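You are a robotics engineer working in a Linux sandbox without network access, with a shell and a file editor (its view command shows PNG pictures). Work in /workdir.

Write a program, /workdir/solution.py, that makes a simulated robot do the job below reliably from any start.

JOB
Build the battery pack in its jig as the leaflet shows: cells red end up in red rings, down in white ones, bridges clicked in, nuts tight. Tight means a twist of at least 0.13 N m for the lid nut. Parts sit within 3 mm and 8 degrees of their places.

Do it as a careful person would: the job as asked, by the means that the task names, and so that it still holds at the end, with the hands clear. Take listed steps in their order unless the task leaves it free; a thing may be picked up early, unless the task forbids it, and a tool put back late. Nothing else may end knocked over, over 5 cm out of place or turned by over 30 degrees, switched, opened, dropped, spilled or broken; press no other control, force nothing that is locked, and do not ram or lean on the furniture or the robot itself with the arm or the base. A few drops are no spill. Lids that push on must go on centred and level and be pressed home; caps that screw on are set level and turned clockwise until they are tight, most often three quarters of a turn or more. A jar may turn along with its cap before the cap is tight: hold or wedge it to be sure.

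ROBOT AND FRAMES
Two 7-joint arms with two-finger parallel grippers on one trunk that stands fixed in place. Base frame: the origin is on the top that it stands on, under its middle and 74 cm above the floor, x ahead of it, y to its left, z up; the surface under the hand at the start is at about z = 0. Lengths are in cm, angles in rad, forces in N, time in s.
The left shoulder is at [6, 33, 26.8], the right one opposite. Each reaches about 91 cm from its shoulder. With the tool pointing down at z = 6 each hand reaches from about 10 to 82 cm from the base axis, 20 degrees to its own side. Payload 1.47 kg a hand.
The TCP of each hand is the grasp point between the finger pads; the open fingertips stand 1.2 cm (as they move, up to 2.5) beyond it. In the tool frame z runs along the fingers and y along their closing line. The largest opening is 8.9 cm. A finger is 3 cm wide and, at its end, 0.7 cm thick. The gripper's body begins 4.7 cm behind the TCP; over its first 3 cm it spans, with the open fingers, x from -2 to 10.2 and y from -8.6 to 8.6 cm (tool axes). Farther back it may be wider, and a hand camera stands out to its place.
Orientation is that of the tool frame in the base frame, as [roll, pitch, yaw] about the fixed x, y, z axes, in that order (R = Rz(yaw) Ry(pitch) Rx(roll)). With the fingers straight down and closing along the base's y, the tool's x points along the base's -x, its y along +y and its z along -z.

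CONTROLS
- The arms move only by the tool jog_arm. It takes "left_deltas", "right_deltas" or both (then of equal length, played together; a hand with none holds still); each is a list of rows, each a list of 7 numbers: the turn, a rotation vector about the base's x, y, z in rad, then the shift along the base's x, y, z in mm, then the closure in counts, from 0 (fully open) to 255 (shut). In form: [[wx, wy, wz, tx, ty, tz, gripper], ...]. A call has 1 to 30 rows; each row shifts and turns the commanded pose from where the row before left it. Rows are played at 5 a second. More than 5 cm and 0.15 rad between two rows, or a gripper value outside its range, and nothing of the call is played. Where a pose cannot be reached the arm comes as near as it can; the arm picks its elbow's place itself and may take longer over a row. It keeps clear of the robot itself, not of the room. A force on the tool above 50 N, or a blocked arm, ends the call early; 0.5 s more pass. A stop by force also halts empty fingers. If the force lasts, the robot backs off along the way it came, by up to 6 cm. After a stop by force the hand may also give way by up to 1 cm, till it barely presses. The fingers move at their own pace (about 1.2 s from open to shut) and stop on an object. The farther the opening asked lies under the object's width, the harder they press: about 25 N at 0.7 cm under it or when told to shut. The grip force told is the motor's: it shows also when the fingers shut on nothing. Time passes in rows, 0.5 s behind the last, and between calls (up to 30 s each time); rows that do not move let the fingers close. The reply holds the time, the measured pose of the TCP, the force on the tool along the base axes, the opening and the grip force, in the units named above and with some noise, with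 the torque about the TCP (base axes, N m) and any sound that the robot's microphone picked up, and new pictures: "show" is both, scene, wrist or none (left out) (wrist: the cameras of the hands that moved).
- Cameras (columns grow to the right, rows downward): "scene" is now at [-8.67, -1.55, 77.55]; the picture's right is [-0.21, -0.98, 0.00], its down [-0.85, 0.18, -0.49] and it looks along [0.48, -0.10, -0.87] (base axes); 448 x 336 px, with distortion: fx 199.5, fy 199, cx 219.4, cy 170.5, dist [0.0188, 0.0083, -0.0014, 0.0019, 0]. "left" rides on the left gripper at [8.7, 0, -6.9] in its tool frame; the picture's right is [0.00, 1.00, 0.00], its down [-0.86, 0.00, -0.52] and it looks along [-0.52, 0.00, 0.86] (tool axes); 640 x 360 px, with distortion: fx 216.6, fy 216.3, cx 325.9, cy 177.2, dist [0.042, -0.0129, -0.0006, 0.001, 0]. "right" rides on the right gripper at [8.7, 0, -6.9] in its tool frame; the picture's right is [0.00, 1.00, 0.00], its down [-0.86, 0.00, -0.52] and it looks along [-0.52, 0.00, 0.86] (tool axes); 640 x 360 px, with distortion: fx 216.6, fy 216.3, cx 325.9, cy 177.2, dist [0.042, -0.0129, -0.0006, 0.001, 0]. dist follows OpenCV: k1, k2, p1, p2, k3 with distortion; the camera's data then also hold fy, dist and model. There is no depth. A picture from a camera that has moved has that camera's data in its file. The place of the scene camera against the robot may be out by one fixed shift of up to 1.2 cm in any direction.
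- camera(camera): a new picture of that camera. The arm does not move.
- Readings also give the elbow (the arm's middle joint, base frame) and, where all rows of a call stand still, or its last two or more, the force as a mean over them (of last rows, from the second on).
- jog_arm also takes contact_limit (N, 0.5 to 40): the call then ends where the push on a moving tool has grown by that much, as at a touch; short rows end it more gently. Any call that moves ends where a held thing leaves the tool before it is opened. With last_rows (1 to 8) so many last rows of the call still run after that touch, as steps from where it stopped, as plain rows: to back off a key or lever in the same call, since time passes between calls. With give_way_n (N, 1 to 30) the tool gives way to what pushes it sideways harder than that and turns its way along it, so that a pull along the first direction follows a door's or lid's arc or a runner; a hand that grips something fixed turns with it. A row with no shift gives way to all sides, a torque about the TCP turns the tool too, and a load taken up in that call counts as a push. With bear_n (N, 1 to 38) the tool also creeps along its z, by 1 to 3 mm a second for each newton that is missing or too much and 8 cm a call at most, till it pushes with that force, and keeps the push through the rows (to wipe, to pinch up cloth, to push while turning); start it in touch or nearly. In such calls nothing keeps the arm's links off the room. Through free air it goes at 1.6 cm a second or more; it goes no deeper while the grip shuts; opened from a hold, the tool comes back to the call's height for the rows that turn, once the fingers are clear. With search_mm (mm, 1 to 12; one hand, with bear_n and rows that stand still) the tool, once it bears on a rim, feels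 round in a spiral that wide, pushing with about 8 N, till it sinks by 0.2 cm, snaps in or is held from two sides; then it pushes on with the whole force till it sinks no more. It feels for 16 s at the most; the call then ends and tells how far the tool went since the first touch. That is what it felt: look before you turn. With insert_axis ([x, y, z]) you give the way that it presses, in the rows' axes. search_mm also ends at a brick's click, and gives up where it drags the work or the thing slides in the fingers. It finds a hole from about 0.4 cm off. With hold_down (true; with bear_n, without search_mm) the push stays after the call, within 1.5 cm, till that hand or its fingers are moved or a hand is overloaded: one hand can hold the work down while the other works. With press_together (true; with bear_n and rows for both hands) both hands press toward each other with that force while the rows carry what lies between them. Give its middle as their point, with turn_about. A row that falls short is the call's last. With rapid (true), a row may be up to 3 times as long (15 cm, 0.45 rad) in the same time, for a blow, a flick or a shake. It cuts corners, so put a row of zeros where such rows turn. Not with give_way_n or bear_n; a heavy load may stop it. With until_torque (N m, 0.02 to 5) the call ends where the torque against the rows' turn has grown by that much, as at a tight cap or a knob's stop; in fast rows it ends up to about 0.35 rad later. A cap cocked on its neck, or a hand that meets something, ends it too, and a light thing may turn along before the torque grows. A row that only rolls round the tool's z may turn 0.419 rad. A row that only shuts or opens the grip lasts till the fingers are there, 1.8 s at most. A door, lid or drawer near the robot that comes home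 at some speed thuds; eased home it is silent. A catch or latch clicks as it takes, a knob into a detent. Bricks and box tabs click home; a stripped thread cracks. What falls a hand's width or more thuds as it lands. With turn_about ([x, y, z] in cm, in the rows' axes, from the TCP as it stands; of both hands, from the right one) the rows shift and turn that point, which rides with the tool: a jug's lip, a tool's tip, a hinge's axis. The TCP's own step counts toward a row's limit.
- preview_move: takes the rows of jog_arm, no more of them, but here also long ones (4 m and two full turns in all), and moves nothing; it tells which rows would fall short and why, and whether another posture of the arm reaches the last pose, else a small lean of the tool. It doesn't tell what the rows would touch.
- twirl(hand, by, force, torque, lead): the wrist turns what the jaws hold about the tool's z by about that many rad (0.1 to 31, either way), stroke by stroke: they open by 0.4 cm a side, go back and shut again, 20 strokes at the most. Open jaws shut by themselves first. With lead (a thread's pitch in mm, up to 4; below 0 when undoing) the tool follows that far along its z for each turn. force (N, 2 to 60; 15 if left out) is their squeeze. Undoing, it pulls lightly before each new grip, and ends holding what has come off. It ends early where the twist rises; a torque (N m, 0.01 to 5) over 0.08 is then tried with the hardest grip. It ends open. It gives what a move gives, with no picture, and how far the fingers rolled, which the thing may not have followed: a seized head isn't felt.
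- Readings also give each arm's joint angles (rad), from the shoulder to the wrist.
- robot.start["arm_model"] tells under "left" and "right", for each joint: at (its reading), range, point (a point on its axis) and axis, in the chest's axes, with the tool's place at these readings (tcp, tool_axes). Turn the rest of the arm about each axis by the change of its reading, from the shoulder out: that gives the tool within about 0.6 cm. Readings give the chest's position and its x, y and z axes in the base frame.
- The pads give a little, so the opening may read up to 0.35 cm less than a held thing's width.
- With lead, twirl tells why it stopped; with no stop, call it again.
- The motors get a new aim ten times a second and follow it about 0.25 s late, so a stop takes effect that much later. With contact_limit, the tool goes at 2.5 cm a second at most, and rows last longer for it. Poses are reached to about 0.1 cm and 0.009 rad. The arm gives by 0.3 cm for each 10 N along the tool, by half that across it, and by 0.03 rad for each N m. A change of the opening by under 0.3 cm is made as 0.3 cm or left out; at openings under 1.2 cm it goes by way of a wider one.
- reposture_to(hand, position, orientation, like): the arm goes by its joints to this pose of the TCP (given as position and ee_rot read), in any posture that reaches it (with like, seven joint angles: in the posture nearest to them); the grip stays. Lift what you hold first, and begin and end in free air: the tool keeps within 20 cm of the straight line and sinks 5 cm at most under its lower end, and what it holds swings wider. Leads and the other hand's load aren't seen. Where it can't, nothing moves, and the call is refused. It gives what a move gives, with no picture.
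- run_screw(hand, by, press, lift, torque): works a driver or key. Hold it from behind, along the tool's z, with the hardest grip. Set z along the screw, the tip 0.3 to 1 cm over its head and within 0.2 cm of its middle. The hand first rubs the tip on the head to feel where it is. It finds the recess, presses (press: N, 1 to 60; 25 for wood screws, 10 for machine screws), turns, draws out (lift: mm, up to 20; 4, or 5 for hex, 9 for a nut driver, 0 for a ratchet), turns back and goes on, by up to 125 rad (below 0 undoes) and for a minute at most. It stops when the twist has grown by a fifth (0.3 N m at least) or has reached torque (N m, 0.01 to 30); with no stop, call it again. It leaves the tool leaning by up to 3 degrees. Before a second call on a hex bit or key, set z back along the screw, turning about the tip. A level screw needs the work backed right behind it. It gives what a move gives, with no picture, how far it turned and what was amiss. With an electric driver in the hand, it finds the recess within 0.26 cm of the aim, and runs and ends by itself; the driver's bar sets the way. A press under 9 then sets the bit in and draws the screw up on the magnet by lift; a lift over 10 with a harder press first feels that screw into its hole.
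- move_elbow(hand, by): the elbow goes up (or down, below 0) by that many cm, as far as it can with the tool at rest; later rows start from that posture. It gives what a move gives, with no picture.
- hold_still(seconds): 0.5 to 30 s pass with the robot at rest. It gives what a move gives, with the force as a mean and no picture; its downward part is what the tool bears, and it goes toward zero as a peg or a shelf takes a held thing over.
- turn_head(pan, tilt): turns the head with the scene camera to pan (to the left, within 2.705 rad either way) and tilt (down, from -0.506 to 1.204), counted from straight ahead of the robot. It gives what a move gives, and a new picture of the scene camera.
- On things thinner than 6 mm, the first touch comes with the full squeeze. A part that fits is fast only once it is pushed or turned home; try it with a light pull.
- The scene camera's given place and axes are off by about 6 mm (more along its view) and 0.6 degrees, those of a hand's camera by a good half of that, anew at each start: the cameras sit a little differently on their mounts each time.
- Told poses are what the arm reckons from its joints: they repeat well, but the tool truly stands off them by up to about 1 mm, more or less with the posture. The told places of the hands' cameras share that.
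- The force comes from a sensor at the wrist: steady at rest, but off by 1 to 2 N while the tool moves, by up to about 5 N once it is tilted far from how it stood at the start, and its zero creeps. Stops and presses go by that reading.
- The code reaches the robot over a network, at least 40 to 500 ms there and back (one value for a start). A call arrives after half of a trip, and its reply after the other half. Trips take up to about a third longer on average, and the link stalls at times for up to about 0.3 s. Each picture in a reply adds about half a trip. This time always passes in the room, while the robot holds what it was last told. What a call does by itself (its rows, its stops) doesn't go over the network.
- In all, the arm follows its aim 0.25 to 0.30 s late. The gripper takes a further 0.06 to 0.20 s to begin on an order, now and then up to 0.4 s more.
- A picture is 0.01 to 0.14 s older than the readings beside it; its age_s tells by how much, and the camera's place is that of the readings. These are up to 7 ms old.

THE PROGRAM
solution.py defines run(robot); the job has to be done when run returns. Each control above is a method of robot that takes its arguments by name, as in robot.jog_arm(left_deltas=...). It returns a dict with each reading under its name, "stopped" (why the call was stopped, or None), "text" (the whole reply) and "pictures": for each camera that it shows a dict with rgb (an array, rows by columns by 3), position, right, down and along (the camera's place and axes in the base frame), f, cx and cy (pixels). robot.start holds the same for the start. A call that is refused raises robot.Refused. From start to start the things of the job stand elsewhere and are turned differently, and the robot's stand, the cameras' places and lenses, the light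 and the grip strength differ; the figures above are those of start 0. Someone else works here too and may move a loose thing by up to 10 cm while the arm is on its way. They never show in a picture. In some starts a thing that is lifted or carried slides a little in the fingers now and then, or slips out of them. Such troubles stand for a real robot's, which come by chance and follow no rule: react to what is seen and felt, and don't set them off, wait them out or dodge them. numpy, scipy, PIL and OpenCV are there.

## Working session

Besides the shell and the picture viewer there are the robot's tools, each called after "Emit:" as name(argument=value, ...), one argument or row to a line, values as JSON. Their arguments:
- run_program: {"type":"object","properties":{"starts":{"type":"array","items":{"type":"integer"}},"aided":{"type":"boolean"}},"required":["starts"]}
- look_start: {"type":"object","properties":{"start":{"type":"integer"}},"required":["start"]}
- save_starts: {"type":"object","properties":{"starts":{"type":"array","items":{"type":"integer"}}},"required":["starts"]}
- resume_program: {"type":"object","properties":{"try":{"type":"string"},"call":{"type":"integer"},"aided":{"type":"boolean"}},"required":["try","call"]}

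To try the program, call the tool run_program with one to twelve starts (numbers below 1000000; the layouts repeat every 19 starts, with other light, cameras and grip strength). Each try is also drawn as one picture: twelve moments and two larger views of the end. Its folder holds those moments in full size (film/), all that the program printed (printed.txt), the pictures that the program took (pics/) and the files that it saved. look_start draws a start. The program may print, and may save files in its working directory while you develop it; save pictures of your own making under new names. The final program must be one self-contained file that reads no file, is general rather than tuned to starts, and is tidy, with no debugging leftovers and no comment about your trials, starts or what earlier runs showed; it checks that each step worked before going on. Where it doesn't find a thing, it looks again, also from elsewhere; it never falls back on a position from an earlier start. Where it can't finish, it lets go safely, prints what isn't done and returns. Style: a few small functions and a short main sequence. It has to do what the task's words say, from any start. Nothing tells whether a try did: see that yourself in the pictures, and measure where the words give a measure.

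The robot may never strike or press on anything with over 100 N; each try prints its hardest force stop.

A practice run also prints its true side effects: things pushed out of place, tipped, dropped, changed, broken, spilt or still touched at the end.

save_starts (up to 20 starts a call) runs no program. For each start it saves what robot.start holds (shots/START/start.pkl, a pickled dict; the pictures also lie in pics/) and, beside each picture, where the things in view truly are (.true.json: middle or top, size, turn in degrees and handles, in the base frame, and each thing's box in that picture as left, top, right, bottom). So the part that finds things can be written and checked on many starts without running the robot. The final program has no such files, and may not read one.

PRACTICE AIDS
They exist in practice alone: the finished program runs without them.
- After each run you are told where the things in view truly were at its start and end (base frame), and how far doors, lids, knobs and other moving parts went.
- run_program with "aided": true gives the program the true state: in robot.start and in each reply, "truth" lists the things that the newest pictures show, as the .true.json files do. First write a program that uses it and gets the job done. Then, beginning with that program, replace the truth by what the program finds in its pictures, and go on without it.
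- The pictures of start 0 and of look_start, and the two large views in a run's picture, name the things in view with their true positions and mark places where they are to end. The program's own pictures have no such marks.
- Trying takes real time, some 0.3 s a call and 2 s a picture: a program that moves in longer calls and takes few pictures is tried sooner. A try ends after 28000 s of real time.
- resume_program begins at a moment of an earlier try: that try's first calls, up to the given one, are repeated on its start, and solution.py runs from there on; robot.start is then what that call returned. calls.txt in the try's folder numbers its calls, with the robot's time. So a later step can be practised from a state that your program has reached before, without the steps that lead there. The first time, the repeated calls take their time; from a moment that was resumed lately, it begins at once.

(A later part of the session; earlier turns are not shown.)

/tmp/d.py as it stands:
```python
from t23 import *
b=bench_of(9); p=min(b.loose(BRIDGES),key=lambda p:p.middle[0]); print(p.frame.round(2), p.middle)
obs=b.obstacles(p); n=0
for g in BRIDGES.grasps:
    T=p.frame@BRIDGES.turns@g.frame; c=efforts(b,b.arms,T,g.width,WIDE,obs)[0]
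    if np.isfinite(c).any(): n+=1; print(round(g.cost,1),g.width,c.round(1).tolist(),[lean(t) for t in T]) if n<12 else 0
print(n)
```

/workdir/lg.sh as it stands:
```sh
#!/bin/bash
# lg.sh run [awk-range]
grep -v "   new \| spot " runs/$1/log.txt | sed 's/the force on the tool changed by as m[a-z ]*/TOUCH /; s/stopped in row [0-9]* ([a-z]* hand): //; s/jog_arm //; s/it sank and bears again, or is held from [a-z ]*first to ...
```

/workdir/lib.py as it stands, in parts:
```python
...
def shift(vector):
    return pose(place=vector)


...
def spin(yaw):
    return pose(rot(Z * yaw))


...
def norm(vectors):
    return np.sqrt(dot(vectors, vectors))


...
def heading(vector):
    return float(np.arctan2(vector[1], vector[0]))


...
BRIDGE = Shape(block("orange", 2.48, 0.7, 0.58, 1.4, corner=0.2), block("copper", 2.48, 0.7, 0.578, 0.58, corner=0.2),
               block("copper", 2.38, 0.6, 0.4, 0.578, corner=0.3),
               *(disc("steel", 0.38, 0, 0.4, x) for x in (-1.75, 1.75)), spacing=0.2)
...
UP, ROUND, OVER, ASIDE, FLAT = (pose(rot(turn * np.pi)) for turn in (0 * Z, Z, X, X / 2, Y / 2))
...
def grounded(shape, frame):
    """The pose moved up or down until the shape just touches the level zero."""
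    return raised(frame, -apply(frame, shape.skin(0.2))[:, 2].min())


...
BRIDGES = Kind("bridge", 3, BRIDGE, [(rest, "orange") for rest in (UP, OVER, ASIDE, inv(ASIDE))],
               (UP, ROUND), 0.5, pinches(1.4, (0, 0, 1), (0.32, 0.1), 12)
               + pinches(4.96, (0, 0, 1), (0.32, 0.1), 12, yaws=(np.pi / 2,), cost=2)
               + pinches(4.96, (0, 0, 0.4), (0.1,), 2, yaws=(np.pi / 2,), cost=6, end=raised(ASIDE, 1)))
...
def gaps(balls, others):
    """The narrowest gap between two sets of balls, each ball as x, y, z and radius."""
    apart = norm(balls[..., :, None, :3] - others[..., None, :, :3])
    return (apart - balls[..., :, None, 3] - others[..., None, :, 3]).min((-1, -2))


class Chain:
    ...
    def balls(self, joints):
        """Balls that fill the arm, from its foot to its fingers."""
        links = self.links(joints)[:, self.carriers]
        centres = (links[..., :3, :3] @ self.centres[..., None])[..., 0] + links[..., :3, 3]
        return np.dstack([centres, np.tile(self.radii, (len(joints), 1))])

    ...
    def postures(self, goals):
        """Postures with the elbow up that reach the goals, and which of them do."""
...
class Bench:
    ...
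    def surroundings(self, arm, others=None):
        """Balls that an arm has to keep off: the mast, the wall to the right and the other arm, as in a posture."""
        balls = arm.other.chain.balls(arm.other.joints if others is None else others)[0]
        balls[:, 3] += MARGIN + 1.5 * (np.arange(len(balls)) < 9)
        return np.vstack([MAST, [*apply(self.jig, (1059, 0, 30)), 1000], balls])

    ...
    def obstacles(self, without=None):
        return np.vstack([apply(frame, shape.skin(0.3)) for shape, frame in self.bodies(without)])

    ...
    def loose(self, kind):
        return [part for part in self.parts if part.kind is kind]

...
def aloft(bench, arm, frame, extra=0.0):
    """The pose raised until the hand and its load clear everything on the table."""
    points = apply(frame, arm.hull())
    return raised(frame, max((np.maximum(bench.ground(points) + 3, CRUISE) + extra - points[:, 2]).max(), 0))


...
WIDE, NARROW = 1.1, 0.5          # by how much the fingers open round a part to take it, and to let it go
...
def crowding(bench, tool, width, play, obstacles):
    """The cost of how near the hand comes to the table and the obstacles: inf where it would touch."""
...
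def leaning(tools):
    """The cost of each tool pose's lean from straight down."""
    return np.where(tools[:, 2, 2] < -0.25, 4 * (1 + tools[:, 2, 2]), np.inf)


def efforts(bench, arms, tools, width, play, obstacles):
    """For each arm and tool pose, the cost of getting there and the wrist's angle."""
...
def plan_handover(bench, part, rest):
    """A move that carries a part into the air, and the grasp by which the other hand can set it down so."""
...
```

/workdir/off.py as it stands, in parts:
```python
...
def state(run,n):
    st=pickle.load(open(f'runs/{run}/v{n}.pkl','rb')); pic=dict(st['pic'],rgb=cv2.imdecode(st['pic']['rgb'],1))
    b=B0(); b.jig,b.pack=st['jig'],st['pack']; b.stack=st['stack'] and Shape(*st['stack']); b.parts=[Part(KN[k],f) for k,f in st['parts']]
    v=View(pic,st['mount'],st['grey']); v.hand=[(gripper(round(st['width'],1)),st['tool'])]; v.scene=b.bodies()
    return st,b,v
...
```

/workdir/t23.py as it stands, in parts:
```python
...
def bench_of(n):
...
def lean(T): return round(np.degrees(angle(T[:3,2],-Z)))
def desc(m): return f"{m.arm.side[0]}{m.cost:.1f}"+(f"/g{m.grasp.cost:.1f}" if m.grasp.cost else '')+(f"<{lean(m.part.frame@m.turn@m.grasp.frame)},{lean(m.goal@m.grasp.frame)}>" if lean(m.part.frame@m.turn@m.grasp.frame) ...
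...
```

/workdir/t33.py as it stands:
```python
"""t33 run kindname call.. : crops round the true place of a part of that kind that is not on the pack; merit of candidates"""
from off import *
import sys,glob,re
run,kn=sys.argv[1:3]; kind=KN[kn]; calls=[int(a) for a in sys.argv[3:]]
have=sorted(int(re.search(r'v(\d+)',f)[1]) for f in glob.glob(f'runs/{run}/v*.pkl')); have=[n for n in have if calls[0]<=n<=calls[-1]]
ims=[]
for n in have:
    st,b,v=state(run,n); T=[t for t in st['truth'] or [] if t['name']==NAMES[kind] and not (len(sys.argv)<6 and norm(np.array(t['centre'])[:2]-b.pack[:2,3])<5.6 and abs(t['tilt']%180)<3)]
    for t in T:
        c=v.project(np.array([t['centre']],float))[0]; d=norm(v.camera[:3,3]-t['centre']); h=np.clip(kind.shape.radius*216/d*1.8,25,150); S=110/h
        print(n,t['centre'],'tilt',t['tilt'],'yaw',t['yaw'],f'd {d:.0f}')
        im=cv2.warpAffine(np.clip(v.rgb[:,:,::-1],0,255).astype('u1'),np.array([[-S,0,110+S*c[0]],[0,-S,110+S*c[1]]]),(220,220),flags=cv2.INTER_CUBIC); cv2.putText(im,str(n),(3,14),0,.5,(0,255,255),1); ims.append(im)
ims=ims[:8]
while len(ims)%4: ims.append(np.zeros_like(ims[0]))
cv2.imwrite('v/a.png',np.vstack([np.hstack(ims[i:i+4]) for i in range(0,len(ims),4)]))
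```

```bash
cd /workdir && cat off.py sim.py d.py; OMP_NUM_THREADS=1 python3 t33.py 020_start112 bridge 133 147
```

```text
from lib import *
import pickle
np.set_printoptions(precision=3,suppress=True,linewidth=200)
def draw(items,out,cols=4,sc=3,half=70):
    """items: list of (view,[(shape,frame)],label)"""
    ims=[]
    for view,bodies,label in items:
        c=view.project(apply(bodies[0][1],bodies[0][0].middle)); 
        cs=view.project(apply(bodies[0][1],list(itertools.product(*zip(bodies[0][0].low,bodies[0][0].high)))))
        h=float(np.clip(abs(cs-c).max()*1.15,22,170)); S=half*sc/h
        M=np.array([[-S,0,half*sc+S*c[0]],[0,-S,half*sc+S*c[1]]])
        im=cv2.warpAffine(np.clip(view.rgb[:,:,::-1],0,255).astype('u1'),M,(2*half*sc,2*half*sc),flags=cv2.INTER_CUBIC)
        for shape,frame in bodies:
            for p in visible_edges(shape,view,frame)[1]:
                q=M@np.r_[p,1]; cv2.circle(im,(int(q[0]*16),int(q[1]*16)),12,(0,255,0),-1,cv2.LINE_AA,4)
        cv2.putText(im,str(label),(3,14),0,.5,(0,255,255),1); ims.append(im)
    while len(ims)%cols: ims.append(np.zeros_like(ims[0]))
    cv2.imwrite(out,np.vstack([np.hstack(ims[i:i+cols]) for i in range(0,len(ims),cols)]))
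def load(run): return pickle.load(open(f'runs/{run}/shots.pkl','rb'))
def grey_of(view,L):
    g=np.mgrid[-11:11.1:1,-29:29.1:1].reshape(2,-1).T; P=np.c_[g+L,np.full(len(g),.8)]; ok=view.sees(P)
    view.grey=np.ones(3)
    view.grey=np.median(view.colour_at(view.project(P[ok])),0) if ok.sum()>30 else np.full(3,138.)
def tool_of(shot,side=None):
    side=side or shot['cam']; st=shot['st']
    return pose(Rotation.from_euler('xyz',st[side+'_ee_rot']).as_matrix(),st[side+'_position'])
def mkview(shot,x,L):
    v=View(shot['pic'],pose(rot(x[3:6]),x[:3])); v.hand=[(gripper(shot['st'][shot['cam']+'_gripper_width']),tool_of(shot))]; grey_of(v,L); return v
def dims_report(shape,obs,reach=2):
    """obs: list of (views,frame). Jointly re-fit poses and per-solid dims (linear), print corrections."""
    nS=len(shape.solids); rows=[];rhs=[];w=[];col={}
    for k,(views,frame) in enumerate(obs):
        for v in views:
            P,found,n,merit=matches(shape,v,frame,reach)
            if not len(P): continue
            eye=apply(inv(frame),v.camera[:3,3]); AP,AT,own=shape.rims(eye)
            j=[int(np.argmin(norm(AP-p))) for p in P]; own=own[j]; T=AT[j]
            px=v.project(apply(frame,P)); J=np.stack([((v.project(apply(frame,P+1e-3*e))-px)*n).sum(1)/1e-3 for e in np.eye(3)],1)
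            for p,t,o,Jr,r,m in zip(P,T,own,J,((found-px)*n).sum(1),merit):
                a=np.zeros(nS*6+6*len(obs)); d=shape.dims[o]; s=np.sign(p[:2]-d[:2]); rad=d[4]==d[2]==d[3]
                a[o*6:o*6+2]=Jr[:2]
                if rad: a[o*6+2]=Jr[:2]@unit(p[:2]-d[:2])
                else: a[o*6+2:o*6+4]=Jr[:2]*s
                if abs(t[2])<.5: a[o*6+(5 if abs(p[2]-d[6])<1e-6 else 4)]=Jr[2]
                a[nS*6+6*k:nS*6+6*k+6]=np.r_[Jr,np.cross(p,Jr)]
                rows.append(a);rhs.append(r);w.append(m)
            for cs,sg in zip(visible_edges(shape,v,frame)[3:],(-1,1)):
                c=v.colour_at(found+sg*2.2*n)
                for name in set(cs): col.setdefault(name,[]).append(c[cs==name])
    A=np.array(rows);b=np.array(rhs);w=np.array(w);x=np.zeros(A.shape[1]); pr=np.r_[np.tile([.1,.1,.3,.3,.3,.3],nS),np.tile([.3,.3,.02,.003,.003,.02],len(obs))]
    for sc in (1,.7,.5,.5):
        ww=w/(1+((A@x-b)/sc)**2)**2; H=A.T@(ww[:,None]*A)+np.diag(pr**-2.)*.1; x=np.linalg.solve(H,A.T@(ww*b))
    sd=np.sqrt(np.diag(np.linalg.inv(H))*.1)
    for o,s in enumerate(shape.solids):
        d=shape.dims[o][[0,1,2,3,5,6]]+x[o*6:o*6+6]
        print('  ',s[0].ljust(7),' '.join(f'{v:6.2f}' if e<.06 else '   -  ' for v,e in zip(d,sd[o*6:o*6+6])))
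    print('   rms',np.median(abs(A@x-b)).round(2),{str(k):np.median(np.vstack(c),0).round(2).tolist() for k,c in col.items() if k!='unknown'})
def draw_matches(items,out,cols=4,S0=300,reach=2):
    ims=[]
    for view,shape,frame,label in items:
        c=view.project(apply(frame,shape.middle)); cs=view.project(apply(frame,list(itertools.product(*zip(shape.low,shape.high)))))
        h=float(np.clip(abs(cs-c).max()*1.1,15,200)); S=S0/2/h; M=np.array([[-S,0,S0/2+S*c[0]],[0,-S,S0/2+S*c[1]]])
        im=cv2.warpAffine(np.clip(view.rgb[:,:,::-1],0,255).astype('u1'),M,(S0,S0),flags=cv2.INTER_CUBIC)
        P,found,n,merit=matches(shape,view,frame,reach)
        for p,f,m in zip(view.project(apply(frame,P)),found,merit):
            q,r=(M@np.r_[p,1]*16).astype(int),(M@np.r_[f,1]*16).astype(int); k=min(m/.3,1); col=(0,int(255*k),int(255*(1-k)))
            cv2.line(im,tuple(q),tuple(r),col,1,cv2.LINE_AA,4); cv2.circle(im,tuple(q),20,col,-1,cv2.LINE_AA,4)
        cv2.putText(im,str(label),(3,14),0,.5,(0,255,255),1); ims.append(im)
    while len(ims)%cols: ims.append(np.zeros_like(ims[0]))
    cv2.imwrite(out,np.vstack([np.hstack(ims[i:i+cols]) for i in range(0,len(ims),cols)]))
KN={k.name:k for k in KINDS}
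NAMES = {CELLS: 'pack cell', UPPERS: 'upper cell holder', BRIDGES: 'contact bridge', BOARDS: 'protection board', LIDS: 'pack lid', NUTS: 'lid nut'}
class B0(Bench):
    def __init__(s): s.built=[]; s.lost=[]
def state(run,n):
    st=pickle.load(open(f'runs/{run}/v{n}.pkl','rb')); pic=dict(st['pic'],rgb=cv2.imdecode(st['pic']['rgb'],1))
    b=B0(); b.jig,b.pack=st['jig'],st['pack']; b.stack=st['stack'] and Shape(*st['stack']); b.parts=[Part(KN[k],f) for k,f in st['parts']]
    v=View(pic,st['mount'],st['grey']); v.hand=[(gripper(round(st['width'],1)),st['tool'])]; v.scene=b.bodies()
    return st,b,v
def nearest_part(b,st): return min(b.parts,key=lambda p:norm((p.middle-st['tool'][:3,3])[:2]))
def true_of(st,kind,frame):
    m=apply(frame,kind.shape.middle); T=[t for t in st['truth'] or [] if t['name']==NAMES[kind]]
    return min(T,key=lambda t:norm(m-t['centre'])) if T else None
def matches(shape,v,frame,reach):
    P,n,o,m=match_edges(shape,v,frame,reach); k=(m*np.exp(-.5*(o/reach)**2)).argmax(1); r=np.arange(len(P))
    return P,v.project(apply(frame,P))+o[r,k][:,None]*n,n,m[r,k]
"""kinematic stand-in robot for offline dry runs"""
from lib import *
import pickle,re
np.set_printoptions(precision=2,suppress=True,linewidth=200)
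def truth(n):
    out=[];cur=None
    for l in open('/workdir/truth_all.txt'):
        if l.startswith('=='): cur=int(l.split()[2]); continue
        if cur==n:
            v=[float(x) for x in re.findall(r'-?\d+\.?\d*',l[17:])]; out.append((l[3:17].strip(),np.array(v[:3]),v[6],v[7],v[8:]))
    return out
class Fake:
    class Refused(Exception): pass
    def __init__(s,n):
        s.start=pickle.load(open(f'/workdir/shots/{n}/start.pkl','rb')); s.rd=dict(s.start); s.t=0; s.log=[]
        s.A={k:Arm(None,k,s.rd) for k in('left','right')}; s.q={k:a.joints for k,a in s.A.items()}; s.cmd={k:a.chain.tools(s.q[k])[0] for k,a in s.A.items()}; s.worst=0
    def out(s,stopped=None):
        o={}
        for k,a in s.A.items():
            T=a.chain.tools(s.q[k])[0]; o[k+'_position']=T[:3,3]; o[k+'_ee_rot']=Rotation.from_matrix(T[:3,:3]).as_euler('xyz'); o[k+'_joint angles']=s.q[k][0]
        s.rd.update(o); return dict(o,stopped=stopped,clock=s.t,pictures=s.start['pictures'],text='',left_gripper_width=s.rd['left_gripper_width'],right_gripper_width=s.rd['right_gripper_width'])
    def jog_arm(s,left_deltas=None,right_deltas=None,**kw):
        k,rows=('left',left_deltas) if left_deltas else ('right',right_deltas); a=s.A[k]; o=s.A['left' if k=='right' else 'right']
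        for r in rows:
            r=np.array(r); assert norm(r[:3])<=.15 and norm(r[3:6])<=50
            s.cmd[k]=pose(rot(r[:3])@s.cmd[k][:3,:3],s.cmd[k][:3,3]+r[3:6]/10); s.q[k]=a.chain.solve(s.cmd[k][None],s.q[k],3)[0]; s.t+=.2
            st=a.chain.strain(s.q[k],np.vstack([MAST,o.balls()]))[0]; s.worst=max(s.worst,st)
        s.rd[k+'_gripper_width']=max(0,OPEN*(1-r[6]/253.3)); s.t+=1; return s.out()
    def reposture_to(s,hand,position,orientation,like):
        s.q[hand]=np.array(like)[None]; s.cmd[hand]=s.A[hand].chain.tools(s.q[hand])[0]; s.t+=6; s.log.append('REPOST'); return s.out()
    def camera(s,camera): s.t+=1; return s.out()
from t23 import *
b=bench_of(9); p=min(b.loose(BRIDGES),key=lambda p:p.middle[0])
obs=b.obstacles(p); n=0; arm=b.arms[1]; print(arm.chain.points[0], arm.chain.points[1])
for g in BRIDGES.grasps:
  for T in p.frame@BRIDGES.turns@g.frame:
    if g.width<4 or lean(T)>50 or g.cost>5: continue
    c=crowding(b,T,g.width,WIDE,obs); J,ok=arm.chain.postures(T[None]); B=arm.chain.balls(J); o=b.surroundings(arm,arm.other.rest)
    play=np.minimum(J-arm.chain.lows,arm.chain.highs-J)
    print(round(g.cost,1),lean(T),round(np.degrees(heading(T[:3,0]))),T[:3,2].round(2),'crowd',round(c,1),ok,'own',gaps(B[:,15:],B[:,:8]).round(1),'oth',gaps(B[:,6:],o).round(1),'low',(B[:,6:18,2]-B[:,6:18,3]).min().round(1),'play',play.min().round(2),play.argmin())
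133 [19.3, -30.2, 0.7] tilt 180 yaw -157.0 d 15
135 [19.3, -30.2, 0.7] tilt 180 yaw -157.0 d 25
136 [19.3, -30.2, 0.7] tilt 180 yaw -157.0 d 22
138 [19.3, -30.2, 0.7] tilt 180 yaw -157.0 d 36
140 [19.3, -30.2, 0.7] tilt 180 yaw -157.0 d 38
142 [19.3, -30.2, 0.7] tilt 180 yaw -157.0 d 25
143 [19.3, -30.2, 0.7] tilt 180 yaw -157.0 d 23
145 [19.3, -30.2, 0.7] tilt 180 yaw -157.0 d 36
147 [19.3, -30.2, 0.7] tilt 180 yaw -157.0 d 38
```

View /workdir/v/a.png

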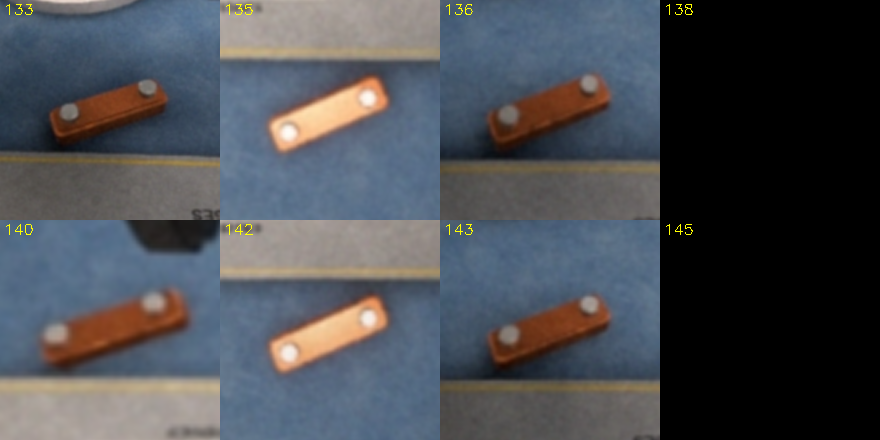

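```bash
cd /workdir && cat > d2.py <<'EOF'
from t23 import *
import off
st,b0,v=off.state('020_start112',133)
b=bench_of(17); b.jig,b.pack,b.stack,b.parts=b0.jig,b0.pack,b0.stack,b0.parts
p=b.loose(BRIDGES)[0]; p.frame=grounded(BRIDGE,shift([19.13,-30.18,0])@spin(np.radians(112.7))@OVER)
print(p.middle, b.jig[:3,3], [(q.kind.name,q.middle) for q in b.parts])
obs=b.obstacles(p)
for g in BRIDGES.grasps:
    T=p.frame@BRIDGES.turns@g.frame
    if not np.isfinite(leaning(T)).any(): continue
    cr=[crowding(b,t,g.width,WIDE,obs) for t in T]
    if np.isfinite(cr).any(): print(round(g.cost,1),g.width,[lean(t) for t in T],np.round(cr,1),efforts(b,b.arms,T,g.width,WIDE,obs)[0].round(1).tolist())
t=time.time(); m,g=plan_handover(b,p,BRIDGES.rests[0]); print(m and desc(m),time.time()-t)
EOF
OMP_NUM_THREADS=1 python3 d2.py
```

```text
[ 19.13 -30.18   0.7 ] [33.315 -9.461  0.8  ] [('lid', array([ 43.125, -32.502,   1.501])), ('board', array([ 34.342, -26.437,   2.899])), ('nut', array([39.403, -3.771,  1.445])), ('nut', array([ 41.39 , -17.909,   1.445])), ('bridge', array([ 19.13, -30.18,   0.7 ]))]
6.7 1.4 [15, 15] [1.4 inf] [[inf, inf], [inf, inf]]
6.7 1.4 [15, 15] [inf 1.4] [[inf, inf], [inf, inf]]
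7.0 1.4 [0, 0] [inf 0.8] [[inf, inf], [inf, inf]]
7.0 1.4 [0, 0] [0.8 inf] [[inf, inf], [inf, inf]]
7.0 1.4 [0, 0] [inf 0.8] [[inf, inf], [inf, inf]]
7.0 1.4 [0, 0] [0.8 inf] [[inf, inf], [inf, inf]]
8.7 4.96 [15, 15] [inf 1.4] [[inf, inf], [inf, inf]]
8.7 4.96 [15, 15] [1.4 inf] [[inf, inf], [inf, inf]]
9.0 4.96 [0, 0] [0.8 inf] [[inf, inf], [inf, inf]]
9.0 4.96 [0, 0] [inf 0.8] [[inf, inf], [inf, inf]]
9.0 4.96 [0, 0] [0.8 inf] [[inf, inf], [inf, inf]]
9.0 4.96 [0, 0] [inf 0.8] [[inf, inf], [inf, inf]]
None 0.4997832775115967
```

```bash
cd /workdir && cat >> d2.py <<'EOF'
for g in BRIDGES.grasps:
  for T in p.frame@BRIDGES.turns@g.frame:
    if lean(T)>60 or np.isinf(crowding(b,T,g.width,WIDE,obs)): continue
    for arm in b.arms:
      for TT in (T,aloft(b,arm,T)):
        J,ok=arm.chain.postures(TT[None]); B=arm.chain.balls(J); o=b.surroundings(arm,arm.other.rest)
        play=np.minimum(J-arm.chain.lows,arm.chain.highs-J)
        ap=norm(B[0,6:,None,:3]-o[None,:,:3])-B[0,6:,None,3]-o[None,:,3]; i,j=np.unravel_index(ap.argmin(),ap.shape)
        print(arm.side,round(g.cost,1),g.width,lean(T),round(np.degrees(heading(T[:3,0]))),ok,'own',gaps(B[:,15:],B[:,:8]).round(1),'oth',ap.min().round(1),i+6,j-15,'low',(B[:,6:18,2]-B[:,6:18,3]).min().round(1),'play',play.min().round(2),play.argmin())
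EOF
OMP_NUM_THREADS=1 python3 d2.py | tail -48; grep -n "plan_handover\|hand_over" runs/019_start93/log.txt
```

```text
left 6.7 1.4 15 113 [ True] own [33.3] oth -2.1 15 5 low 11.0 play 0.08 6
left 6.7 1.4 15 113 [ True] own [31.] oth -1.6 20 5 low 24.3 play 0.1 6
right 6.7 1.4 15 113 [ True] own [-2.9] oth 20.1 20 -14 low 11.0 play -0.18 3
right 6.7 1.4 15 113 [ True] own [2.3] oth 21.2 10 -8 low 23.9 play 0.11 3
left 6.7 1.4 15 -67 [ True] own [33.3] oth -2.1 15 5 low 11.0 play 0.9 3
left 6.7 1.4 15 -67 [ True] own [32.7] oth -1.4 19 5 low 24.3 play 0.4 3
right 6.7 1.4 15 -67 [ True] own [-2.9] oth 20.7 10 -6 low 11.0 play -0.18 3
right 6.7 1.4 15 -67 [ True] own [2.3] oth 21.2 10 -8 low 23.9 play 0.11 3
left 7.0 1.4 0 -67 [ True] own [31.5] oth -3.3 15 5 low 11.3 play 1.26 1
left 7.0 1.4 0 -67 [ True] own [32.] oth -2.9 19 5 low 24.5 play 1.4 3
right 7.0 1.4 0 -67 [ True] own [-5.6] oth 19.4 9 -1 low 11.3 play -0.32 3
right 7.0 1.4 0 -67 [ True] own [1.7] oth 19.4 9 -1 low 21.7 play 0.06 3
left 7.0 1.4 0 113 [ True] own [31.5] oth -3.3 15 5 low 11.3 play 0.11 6
left 7.0 1.4 0 113 [ True] own [32.] oth -2.9 18 5 low 24.5 play 0.11 6
right 7.0 1.4 0 113 [ True] own [-5.6] oth 16.9 20 -14 low 11.3 play -0.32 3
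right 7.0 1.4 0 113 [ True] own [1.7] oth 19.4 9 -1 low 21.7 play 0.06 3
left 7.0 1.4 0 -67 [ True] own [31.5] oth -3.3 15 5 low 11.3 play 1.26 1
left 7.0 1.4 0 -67 [ True] own [32.] oth -2.9 19 5 low 24.5 play 1.4 3
right 7.0 1.4 0 -67 [ True] own [-5.6] oth 19.4 9 -1 low 11.3 play -0.32 3
right 7.0 1.4 0 -67 [ True] own [1.7] oth 19.4 9 -1 low 21.7 play 0.06 3
left 7.0 1.4 0 113 [ True] own [31.5] oth -3.3 15 5 low 11.3 play 0.11 6
left 7.0 1.4 0 113 [ True] own [32.] oth -2.9 18 5 low 24.5 play 0.11 6
right 7.0 1.4 0 113 [ True] own [-5.6] oth 16.9 20 -14 low 11.3 play -0.32 3
right 7.0 1.4 0 113 [ True] own [1.7] oth 19.4 9 -1 low 21.7 play 0.06 3
left 8.7 4.96 15 -157 [ True] own [31.5] oth -4.4 20 1 low 10.8 play 1.24 1
left 8.7 4.96 15 -157 [ True] own [32.] oth -4.7 20 4 low 24.4 play 1.41 3
right 8.7 4.96 15 -157 [ True] own [-0.9] oth 22.5 19 -14 low 10.8 play -0.04 3
right 8.7 4.96 15 -157 [ True] own [-1.2] oth 21.3 9 -1 low 24.4 play 0.04 6
left 8.7 4.96 15 23 [ True] own [31.5] oth 0.8 15 5 low 10.8 play 1.24 1
left 8.7 4.96 15 23 [ True] own [32.] oth -0.2 18 5 low 24.4 play 1.41 3
right 8.7 4.96 15 23 [ True] own [0.9] oth 22.5 18 -14 low 10.8 play -0.04 3
right 8.7 4.96 15 23 [ True] own [5.1] oth 21.3 9 -1 low 24.4 play 0.21 3
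left 9.0 4.96 0 23 [ True] own [31.8] oth -4.2 15 5 low 11.1 play 1.22 1
left 9.0 4.96 0 23 [ True] own [32.3] oth -2.5 17 5 low 24.5 play 1.28 6
right 9.0 4.96 0 23 [ True] own [-5.9] oth 21.6 9 -1 low 8.7 play -0.41 3
right 9.0 4.96 0 23 [ True] own [2.2] oth 21.5 9 -1 low 21.0 play 0.05 3
left 9.0 4.96 0 -157 [ True] own [31.8] oth -7.5 20 1 low 11.1 play 1.22 1
left 9.0 4.96 0 -157 [ True] own [32.3] oth -6.2 20 4 low 24.5 play 1.33 3
right 9.0 4.96 0 -157 [ True] own [-5.9] oth 21.6 9 -1 low 8.9 play -0.41 3
right 9.0 4.96 0 -157 [ True] own [-2.7] oth 21.5 9 -1 low 21.0 play 0.05 3
left 9.0 4.96 0 23 [ True] own [31.8] oth -4.2 15 5 low 11.1 play 1.22 1
left 9.0 4.96 0 23 [ True] own [32.3] oth -2.5 17 5 low 24.5 play 1.28 6
right 9.0 4.96 0 23 [ True] own [-5.9] oth 21.6 9 -1 low 8.7 play -0.41 3
right 9.0 4.96 0 23 [ True] own [2.2] oth 21.5 9 -1 low 21.0 play 0.05 3
left 9.0 4.96 0 -157 [ True] own [31.8] oth -7.5 20 1 low 11.1 play 1.22 1
left 9.0 4.96 0 -157 [ True] own [32.3] oth -6.2 20 4 low 24.5 play 1.33 3
right 9.0 4.96 0 -157 [ True] own [-5.9] oth 21.6 9 -1 low 8.9 play -0.41 3
right 9.0 4.96 0 -157 [ True] own [-2.7] oth 21.5 9 -1 low 21.0 play 0.05 3
106: 331.1 #122 plan_handover left cost 13.0 g8.7 w4.96 lean 15,86 yaw 23,-9 from [ 19.3  -30.27   0.7 ]
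109: 350.9 #129 hand_over
112: 354.2 #130 hand_over TROUBLE stopped in row 13 (left hand): the held thing left the tool; the commanded pose is now the measured one
122: 391.0 #140 plan_handover left cost 5.8 g3.6 w4.96 lean 0,45 yaw 20,-67 from [ 25.31 -22.18   1.5 ]
125: 414.4 #145 hand_over
```

```bash
cd /workdir && ./lg.sh 020_start104 | awk '/bridge/{f=1} f' | grep -v "lead_in\|lower \|line_up\|inspect\|grip " | head -75
```

```text
 330.6 #122 refresh True [0.04 0.01] [0.62, 0.83, 0.89, 0.88] bridge [19.34 -9.73 1.5 ] t0 y102.3 err [-0.26 -0.03 0. ] t0 y12.0
 350.2 #131 left {'cl': 6.3} TOUCH [28.33 -2.12 11.05] F [ 0.1 -0.1 0.2] w 5.01
 353.2 #133 left {'cl': 6.3} TOUCH [28.33 -2.13 11.06] F [ 0.4 -0.4 -0.2] w 5.01
 370.4 #134 left {'bear_n': 9, 'search_mm': 5} None the left tool went since the first touch: [0.37, 0.27, -0.23] [28.73 -1.88 10.83] F [-4.9 -5.6 8.8] w 5.01
 372.1 #135 left {'bear_n': 22} None heard: snap [28.63 -2.01 10.6 ] F [-10.3 -2.3 21.1] w 5.01
 376.5 #137 SEATED True 0.84 0.93 bridge [28.31 -2.03 8.4 ] t0 y0.1 err [-0.19 -0.13 0. ] t0 y90.0
 376.5 #137 plan None
 376.5 #137 plan right cost 8.8 g4.3 w4.96 lean 30,30 yaw 106,60 from [ 1.26 -20.39 0.7 ]
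 387.1 #139 left reposture_to {} None [26.39 64.75 40.02] F [ 0.3 -0.3 -0.4] w 5.52
 394.4 #140 refresh True [0.14 0.01] [0.58, 0.4, 0.39, 0.71] bridge [ 1.22 -20.26 0.7 ] t0 y17.0 err [-0.08 0.14 0. ] t0 y-73.0
 404.4 #146 set_down
 406.4 #148 travel TROUBLE reposture_to was refused: it found no way there; nothing moved
 406.4 #148 set_down TROUBLE reposture_to was refused: it found no way there; nothing moved
 406.4 #148 attempt TROUBLE reposture_to was refused: it found no way there; nothing moved
 406.4 #148 recover
 408.5 #149 set_down
 409.7 #151 travel TROUBLE reposture_to was refused: it found no way there; nothing moved
 409.7 #151 set_down TROUBLE reposture_to was refused: it found no way there; nothing moved
 409.7 #151 recover TROUBLE reposture_to was refused: it found no way there; nothing moved
 409.7 #151 recover
 411.8 #152 set_down
 422.6 #154 right {'cl': 4} TOUCH [ 35.92 -13.62 3.96] F [ 1.1 -1.3 0. ] w 5.01
 427.4 #157 plan right cost 2.9 g0.0 w1.4 lean 0,0 yaw 30,0 from [ 35.77 -13.55 1.5 ]
 432.7 #158 refresh True [0.28 0.01] [0.39, 0.71, 0.89, 0.87] bridge [ 35.79 -13.28 1.5 ] t0 y29.2 err [0.09 0.02 0. ] t0 y119.0
 449.9 #166 right {'cl': 6.3} TOUCH [28.61 -4.39 11.01] F [ 0.2 -0.8 -0.2] w 1.4
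 451.7 #167 right {'bear_n': 22} None heard: snap [28.66 -4.35 10.85] F [-5.2 -7. 21.6] w 1.4
 455.7 #169 SEATED True 0.95 0.95 bridge [28.47 -4.43 8.4 ] t0 y0.1 err [-0.03 -0.03 0. ] t0 y90.0
 455.7 #169 plan right cost 4.4 g2.0 w4.96 lean 0,0 yaw -6,-90 from [22.64 -3.15 1.5 ]
 459.0 #170 refresh True [0. 0.] [0.16, 0.13, 0.63, 0.95] bridge [22.64 -3.15 1.5 ] t0 y84.2 err [-0.16 0.05 0. ] t0 y174.0
 479.2 #179 right {'cl': 6.3} TOUCH [28.62 -6.96 10.8 ] F [ 0. -0.9 0.9] w 5.01
 481.0 #180 right {'bear_n': 22} None heard: snap [28.61 -6.86 10.47] F [-5.3 -5.1 21.4] w 5.01
 484.9 #182 SEATED True 0.91 0.87 bridge [28.52 -6.94 8.4 ] t0 y0.1 err [-0.08 0.16 0. ] t0 y90.0
 484.9 #182 plan left cost 3.7 g0.3 w1.4 lean 20,15 yaw -106,90 from [ 26.78 -23.59 2.81]
 491.6 #184 right reposture_to {} None [ 42.63 -42.39 40.02] F [ 0.2 -0.9 -0.5] w 5.52
 501.2 #186 refresh True [0.25 0.01] [0.28, 0.39, 0.35, 0.75] board [ 26.55 -23.68 2.78] t17 y78.5 err [-0.25 0.02 0.08] t15 y79.0
 529.2 #198 left {'cl': 6.3} TOUCH [28.52 -6.06 12.38] F [ 0. -0.3 0.3] w 1.4
 532.1 #200 SEATED True 0.93 0.88 board [28.36 -4.48 10.3 ] t0 y-90.0 err [-0.14 -0.08 -0. ] t0 y-90.0
 532.1 #200 plan left cost 1.9 g0.0 w5.6 lean 0,0 yaw 71,-90 from [ 38.39 -25.6 1.5 ]
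 536.6 #201 refresh True [0.24 0.01] [0.37, 0.66, 0.4, 0.89] lid [ 38.22 -25.76 1.5 ] t0 y70.8 err [-0.18 -0.06 0. ] t0 y71.0
 560.0 #211 left {'cl': 6.3} TOUCH [28.52 -4.34 13.61] F [-0.3 0. -0.8] w 5.6
 565.6 #214 SEATED True 0.73 0.97 lid [28.35 -4.46 10.1 ] t0 y-90.1 err [-0.15 0.04 0. ] t0 y-90.0
 565.6 #214 plan left cost 1.4 g0.0 w2.18 lean 0,0 yaw -0,-0 from [34.83 -5.41 1.44]
 571.6 #215 refresh True [0.13 0. ] [0.6, 0.73, 0.9, 0.89] nut [34.77 -5.53 1.44] t0 y0.2 err [-0.13 -0.03 -0.06] t0 y-101.0
 587.3 #224 borne 0.38
 589.6 #225 left {'cl': 2.8} TOUCH [28.34 0.71 14.01] F [-0.1 -0.7 -0.1] w 2.16
 593.8 #228 borne -1.37
 595.7 #230 borne 2.35
 655.2 #232 left twirl {} None fingers rolled: 13.998 [28.55 0.68 13.87] F [-0.1 -0.3 -0.4] w 3.28
 658.5 #234 SEATED True 0.92 0.9 nut [28.24 0.71 11.45] t0 y-89.8 err [-0.26 0.01 -0.15] t0 y52.0
 658.5 #234 plan None
 658.5 #234 plan left cost 4.2 g1.8 w2.18 lean 15,15 yaw 179,180 from [40.65 -7.05 1.27]
 666.1 #235 refresh False [0.95 0.31] [0.6, 0.51, 0.55, 0.56] nut [41.23 -7.16 0.78] t13 y-4.3 err [ 0.03 -0.06 -0.22] t44 y5.0
 666.1 #235 plan None
 666.1 #235 plan left cost 3.4 g1.5 w2.18 lean 13,0 yaw 176,180 from [41.23 -7.16 0.78]
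 670.2 #236 refresh False [0.59 0.52] [0.54, 0.62, 0.75, 0.71] nut [41.02 -7.15 0.95] t42 y2.1 err [-0.18 -0.05 -0.05] t44 y5.0
 670.2 #236 plan None
 670.2 #236 plan None
 670.2 #236 plan_handover None
 670.2 #236 plan left cost 3.9 g2.0 w2.18 lean 12,12 yaw -179,-149 from [41.02 -7.15 0.95]
 677.1 #237 refresh TROUBLE the nut is not where it was
 677.1 #237 attempt TROUBLE the nut is not where it was
 677.1 #237 recover
 680.5 #238 regain
 705.1 #244 SEATED False 0.09 0.0 nut [28.27 -9.73 11.45] t0 y-89.8 err [ -0.23 -10.43 -0.15] t0 y52.0
 705.1 #244 search
 705.1 #244 plan None
 705.1 #244 plan left cost 9.2 g4.1 w2.18 lean 17,45 yaw -163,60 from [40.94 -7.16 1.19]
 721.2 #245 refresh True [0.18 0.08] [0.59, 0.62, 0.66, 0.62] nut [40.99 -7.21 1.04] t43 y8.6 err [-0.21 -0.11 0.04] t44 y5.0
 730.9 #249 set_down
 743.3 #252 left {'cl': 4} TOUCH [36.24 23.36 3.86] F [ 0.3 0.1 -0.2] w 2.13
 746.3 #254 plan left cost 1.3 g0.0 w2.18 lean 0,0 yaw 15,-30 from [35.83 22.45 1.44]
 750.5 #255 refresh True [0.32 0.01] [0.66, 0.62, 0.94, 0.95] nut [35.54 22.31 1.44] t0 y-119.3 err [-0.16 -0.09 -0.06] t0 y-135.0
 769.6 #266 borne 0.53
 771.8 #267 left {'cl': 2.8} TOUCH [28.39 -9.63 14. ] F [-0.1 0.4 0.2] w 2.21
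 775.9 #270 borne -1.72
```

```bash
cd /workdir && ./lg.sh 020_start98 | awk '/bridge/{f=1} f' | head -90
```

```text
 355.0 #117 refresh True [0.31 0. ] [0.52, 0.48, 0.62, 0.75] bridge [ 17.66 -11.31 1.26] t10 y3.0 err [ 0.26 0.19 -0.04] t9 y-87.0
 364.3 #121 grip 1.44
 369.3 #123 inspect [0.02 0.15 0. ] [ 0.01 -1.27 0.07] [0.72, 0.68, 0.32, 0.3] bridge [28.45 -1.64 14.21] t1 y0.1 err [ 0.25 0.16 -0.09] t2 y-90.0
 373.8 #125 line_up pack [28.54 -4.38] -90.02 0.71 resid [-0.02 0.02]
 376.1 #126 left {'cl': 6.3} TOUCH [28.63 -2.02 11.34] F [-0.2 0.1 0.1] w 1.41
 376.1 #126 lower 0.39
 379.5 #128 left {'cl': 6.3} TOUCH [28.65 -2.03 11.32] F [-0.2 0.1 0.2] w 1.41
 379.5 #128 lower 0.37
 396.8 #129 left {'bear_n': 9, 'search_mm': 5} None the left tool went since the first touch: [0.08, 0.1, -0.32] [28.75 -1.95 11. ] F [ 1.7 -0.2 6.6] w 1.41
 396.8 #129 lead_in True 0.05 [ 1.7 -0.2 6.6]
 398.8 #130 left {'bear_n': 22} None heard: snap [28.91 -2. 10.88] F [-0.9 4.6 21.6] w 1.41
 403.4 #132 SEATED True 0.86 0.97 bridge [28.54 -1.78 8.4 ] t0 y-0.0 err [0.04 0.12 0. ] t0 y-91.0
 403.4 #132 plan None
 403.4 #132 plan left cost 4.2 g0.3 w1.4 lean 15,15 yaw -105,-60 from [ 21.89 -29.26 1.5 ]
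 411.0 #133 refresh True [0.25 0.01] [0.71, 0.86, 0.88, 0.88] bridge [ 21.84 -29.01 1.5 ] t0 y74.1 err [0.04 0.29 0. ] t0 y-16.0
 417.5 #136 grip 1.41
 419.0 #137 set_down
 428.1 #139 left {'cl': 4} TOUCH [35.76 8.07 3.96] F [-0.1 0.6 0.7] w 1.41
 431.5 #141 plan left cost 1.5 g0.0 w1.4 lean 0,0 yaw -60,-0 from [36.05 7.57 1.5 ]
 434.3 #142 refresh True [0.29 0.02] [0.88, 0.88, 0.86, 0.85] bridge [36.26 7.37 1.5 ] t0 y120.9 err [0.06 0.07 0. ] t0 y30.0
 441.1 #145 grip 1.41
 446.9 #147 inspect [-0. -0.16 0.47] [-0.02 -0.66 -0.12] [0.69, 0.69, 0.37, 0.24] bridge [28.59 -4.22 13.77] t1 y179.8 err [-0.11 0.08 -0.23] t1 y90.0
 452.6 #150 line_up pack [28.53 -4.36] -89.86 0.63 resid [0.03 0.06]
 455.3 #151 left {'cl': 6.3} TOUCH [28.57 -4.55 11.69] F [-0.1 0.2 0.4] w 1.41
 455.3 #151 lower 0.29
 455.3 #151 lead_in True 0.29 [-0.1 0.2 0.4]
 463.1 #155 attempt TROUBLE a bridge did not click in
 463.1 #155 recover
 464.6 #156 regain
 481.5 #160 SEATED True 0.9 1.0 bridge [28.53 -4.36 8.4 ] t0 y0.1 err [-0.27 0.44 -0.4 ] t0 y90.0
 481.5 #160 press_in
 481.5 #160 plan left cost 0.3 g0.0 w0.0 lean 0,0 yaw 0,0 from [28.53 -4.36 8.4 ]
 490.1 #163 left {'cl': 4} TOUCH [28.62 -4.47 11.94] F [-0.5 0.3 0.5] w 0.0
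 496.6 #166 press_in False
 496.6 #166 search
 500.9 #168 left reposture_to {} None [ 9.75 15.62 22.55] F [-0.1 0. 0. ] w 8.88
 510.3 #171 left reposture_to {} None [36.37 21.58 22.55] F [-0.6 0. -0.1] w 8.88
 547.8 #180 left reposture_to {} None [27.42 37.63 22.47] F [-0.1 0.2 -0.3] w 8.88
 549.5 #181 plan None
 549.5 #181 plan right cost 6.3 g2.3 w1.4 lean 30,30 yaw 117,90 from [22.45 -1.38 1.5 ]
 557.5 #183 left reposture_to {} None [26.35 64.92 40.09] F [ 0. -0.2 -0.3] w 8.88
 565.3 #184 refresh True [0.11 0.01] [0.07, 0.07, 0.85, 0.85] bridge [22.41 -1.49 1.5 ] t0 y116.9 err [0.01 0.01 0. ] t0 y27.0
 574.4 #189 grip 1.41
 575.9 #190 set_down
 583.9 #192 right {'cl': 4} TOUCH [36.15 7.99 4.05] F [0.4 0.6 1.4] w 1.41
 587.4 #194 regain
 599.2 #197 right reposture_to {} None [23.02 -4.45 21.47] F [0.2 0.4 0.1] w 8.85
 601.0 #198 SEATED True 0.73 0.93 bridge [28.55 -4.4 8.4 ] t0 y-0.0 err [-0.35 0.4 -0.4 ] t0 y90.0
 601.0 #198 press_in
 601.0 #198 plan right cost 0.3 g0.0 w0.0 lean 0,0 yaw -0,-0 from [28.55 -4.4 8.4 ]
 609.7 #201 right {'cl': 4} TOUCH [28.65 -4.5 11.92] F [0.6 0.4 0.9] w 0.0
 615.5 #204 press_in False
 615.5 #204 search
 663.6 #213 plan right cost 1.5 g0.0 w1.4 lean 0,0 yaw 90,0 from [36.05 7.57 1.5 ]
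 669.3 #214 refresh True [0.16 0. ] [0.17, 0.17, 0.89, 0.89] bridge [36.21 7.61 1.5 ] t0 y-90.2 err [0.01 0.01 0. ] t0 y0.0
 676.1 #217 grip 1.41
 682.3 #219 inspect [0. 0.07 0. ] [ 0.01 -0.74 0.09] [0.82, 0.82, 0.31, 0.32] bridge [28.58 -4.61 14.19] t1 y179.9 err [-0.02 -0.01 -0.01] t0 y-90.0
 686.8 #221 right {'cl': 10} TOUCH [28.51 -4.52 12.68] F [ 0.2 -0.1 1.1] w 1.41
 686.8 #221 line_up TROUBLE TOUCH ; the commanded pose now lies on the row's line, as far along as the tool got
 686.8 #221 attempt TROUBLE TOUCH ; the commanded pose now lies on the row's line, as far along as the tool got
 686.8 #221 recover
 689.0 #222 set_down
 696.4 #224 right {'cl': 4} TOUCH [35.99 7.62 4.01] F [ 0.1 -0.2 0.6] w 1.41
 701.6 #227 regain
 717.0 #231 right reposture_to {} None [23. -4.49 21.49] F [0.4 0.5 0.4] w 8.88
 718.7 #232 SEATED True 0.72 0.91 bridge [28.54 -4.52 8.4 ] t0 y0.0 err [-0.46 0.08 -0.4 ] t0 y90.0
 718.7 #232 press_in
 718.7 #232 plan right cost 0.3 g0.0 w0.0 lean 0,0 yaw 0,0 from [28.54 -4.52 8.4 ]
 729.6 #237 right {'cl': 4} TOUCH [28.56 -4.55 11.9 ] F [0.3 0.6 1.1] w 0.0
 735.5 #240 press_in False
 735.5 #240 search
 783.4 #249 plan right cost 1.4 g0.0 w1.4 lean 0,0 yaw 180,-180 from [36.05 7.57 1.5 ]
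 789.0 #250 refresh True [0.07 0.01] [0.19, 0.19, 0.89, 0.88] bridge [36.03 7.64 1.5 ] t0 y179.2 err [0.03 0.04 0. ] t0 y-90.0
 795.5 #253 grip 1.41
 800.0 #255 inspect [-0. -0.07 -0. ] [-0. -0.07 -0.09] [0.9, 0.89, 0.4, 0.31] bridge [28.49 -4.51 14.18] t0 y-0.2 err [-0.01 -0.01 -0.02] t0 y-90.0
 804.7 #257 right {'cl': 10} TOUCH [28.64 -4.5 12.73] F [-0.3 0.1 1.5] w 1.41
 804.7 #257 line_up TROUBLE TOUCH ; the commanded pose now lies on the row's line, as far along as the tool got
 804.7 #257 attempt TROUBLE TOUCH ; the commanded pose now lies on the row's line, as far along as the tool got
 804.7 #257 recover
 806.9 #258 set_down
 814.4 #260 right {'cl': 4} TOUCH [36.07 7.54 4.05] F [0.2 0.2 0.8] w 1.41
 819.6 #263 regain
 830.0 #266 right reposture_to {} None [23.02 -4.52 21.46] F [-0.4 0.4 0.2] w 8.88
 831.7 #267 SEATED True 0.72 0.9 bridge [28.6 -4.48 8.4 ] t0 y0.1 err [-0.5 -0.08 -0.4 ] t0 y90.0
 831.7 #267 press_in
 831.7 #267 plan right cost 0.3 g0.0 w0.0 lean 0,0 yaw 0,0 from [28.6 -4.48 8.4 ]
 841.6 #271 right {'cl': 4} TOUCH [28.62 -4.4 11.9 ] F [0.1 0. 0.3] w 0.0
 847.8 #274 press_in False
 847.8 #274 search
 897.5 #283 plan right cost 1.4 g0.0 w1.4 lean 0,0 yaw 180,180 from [36.05 7.57 1.5 ]
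```

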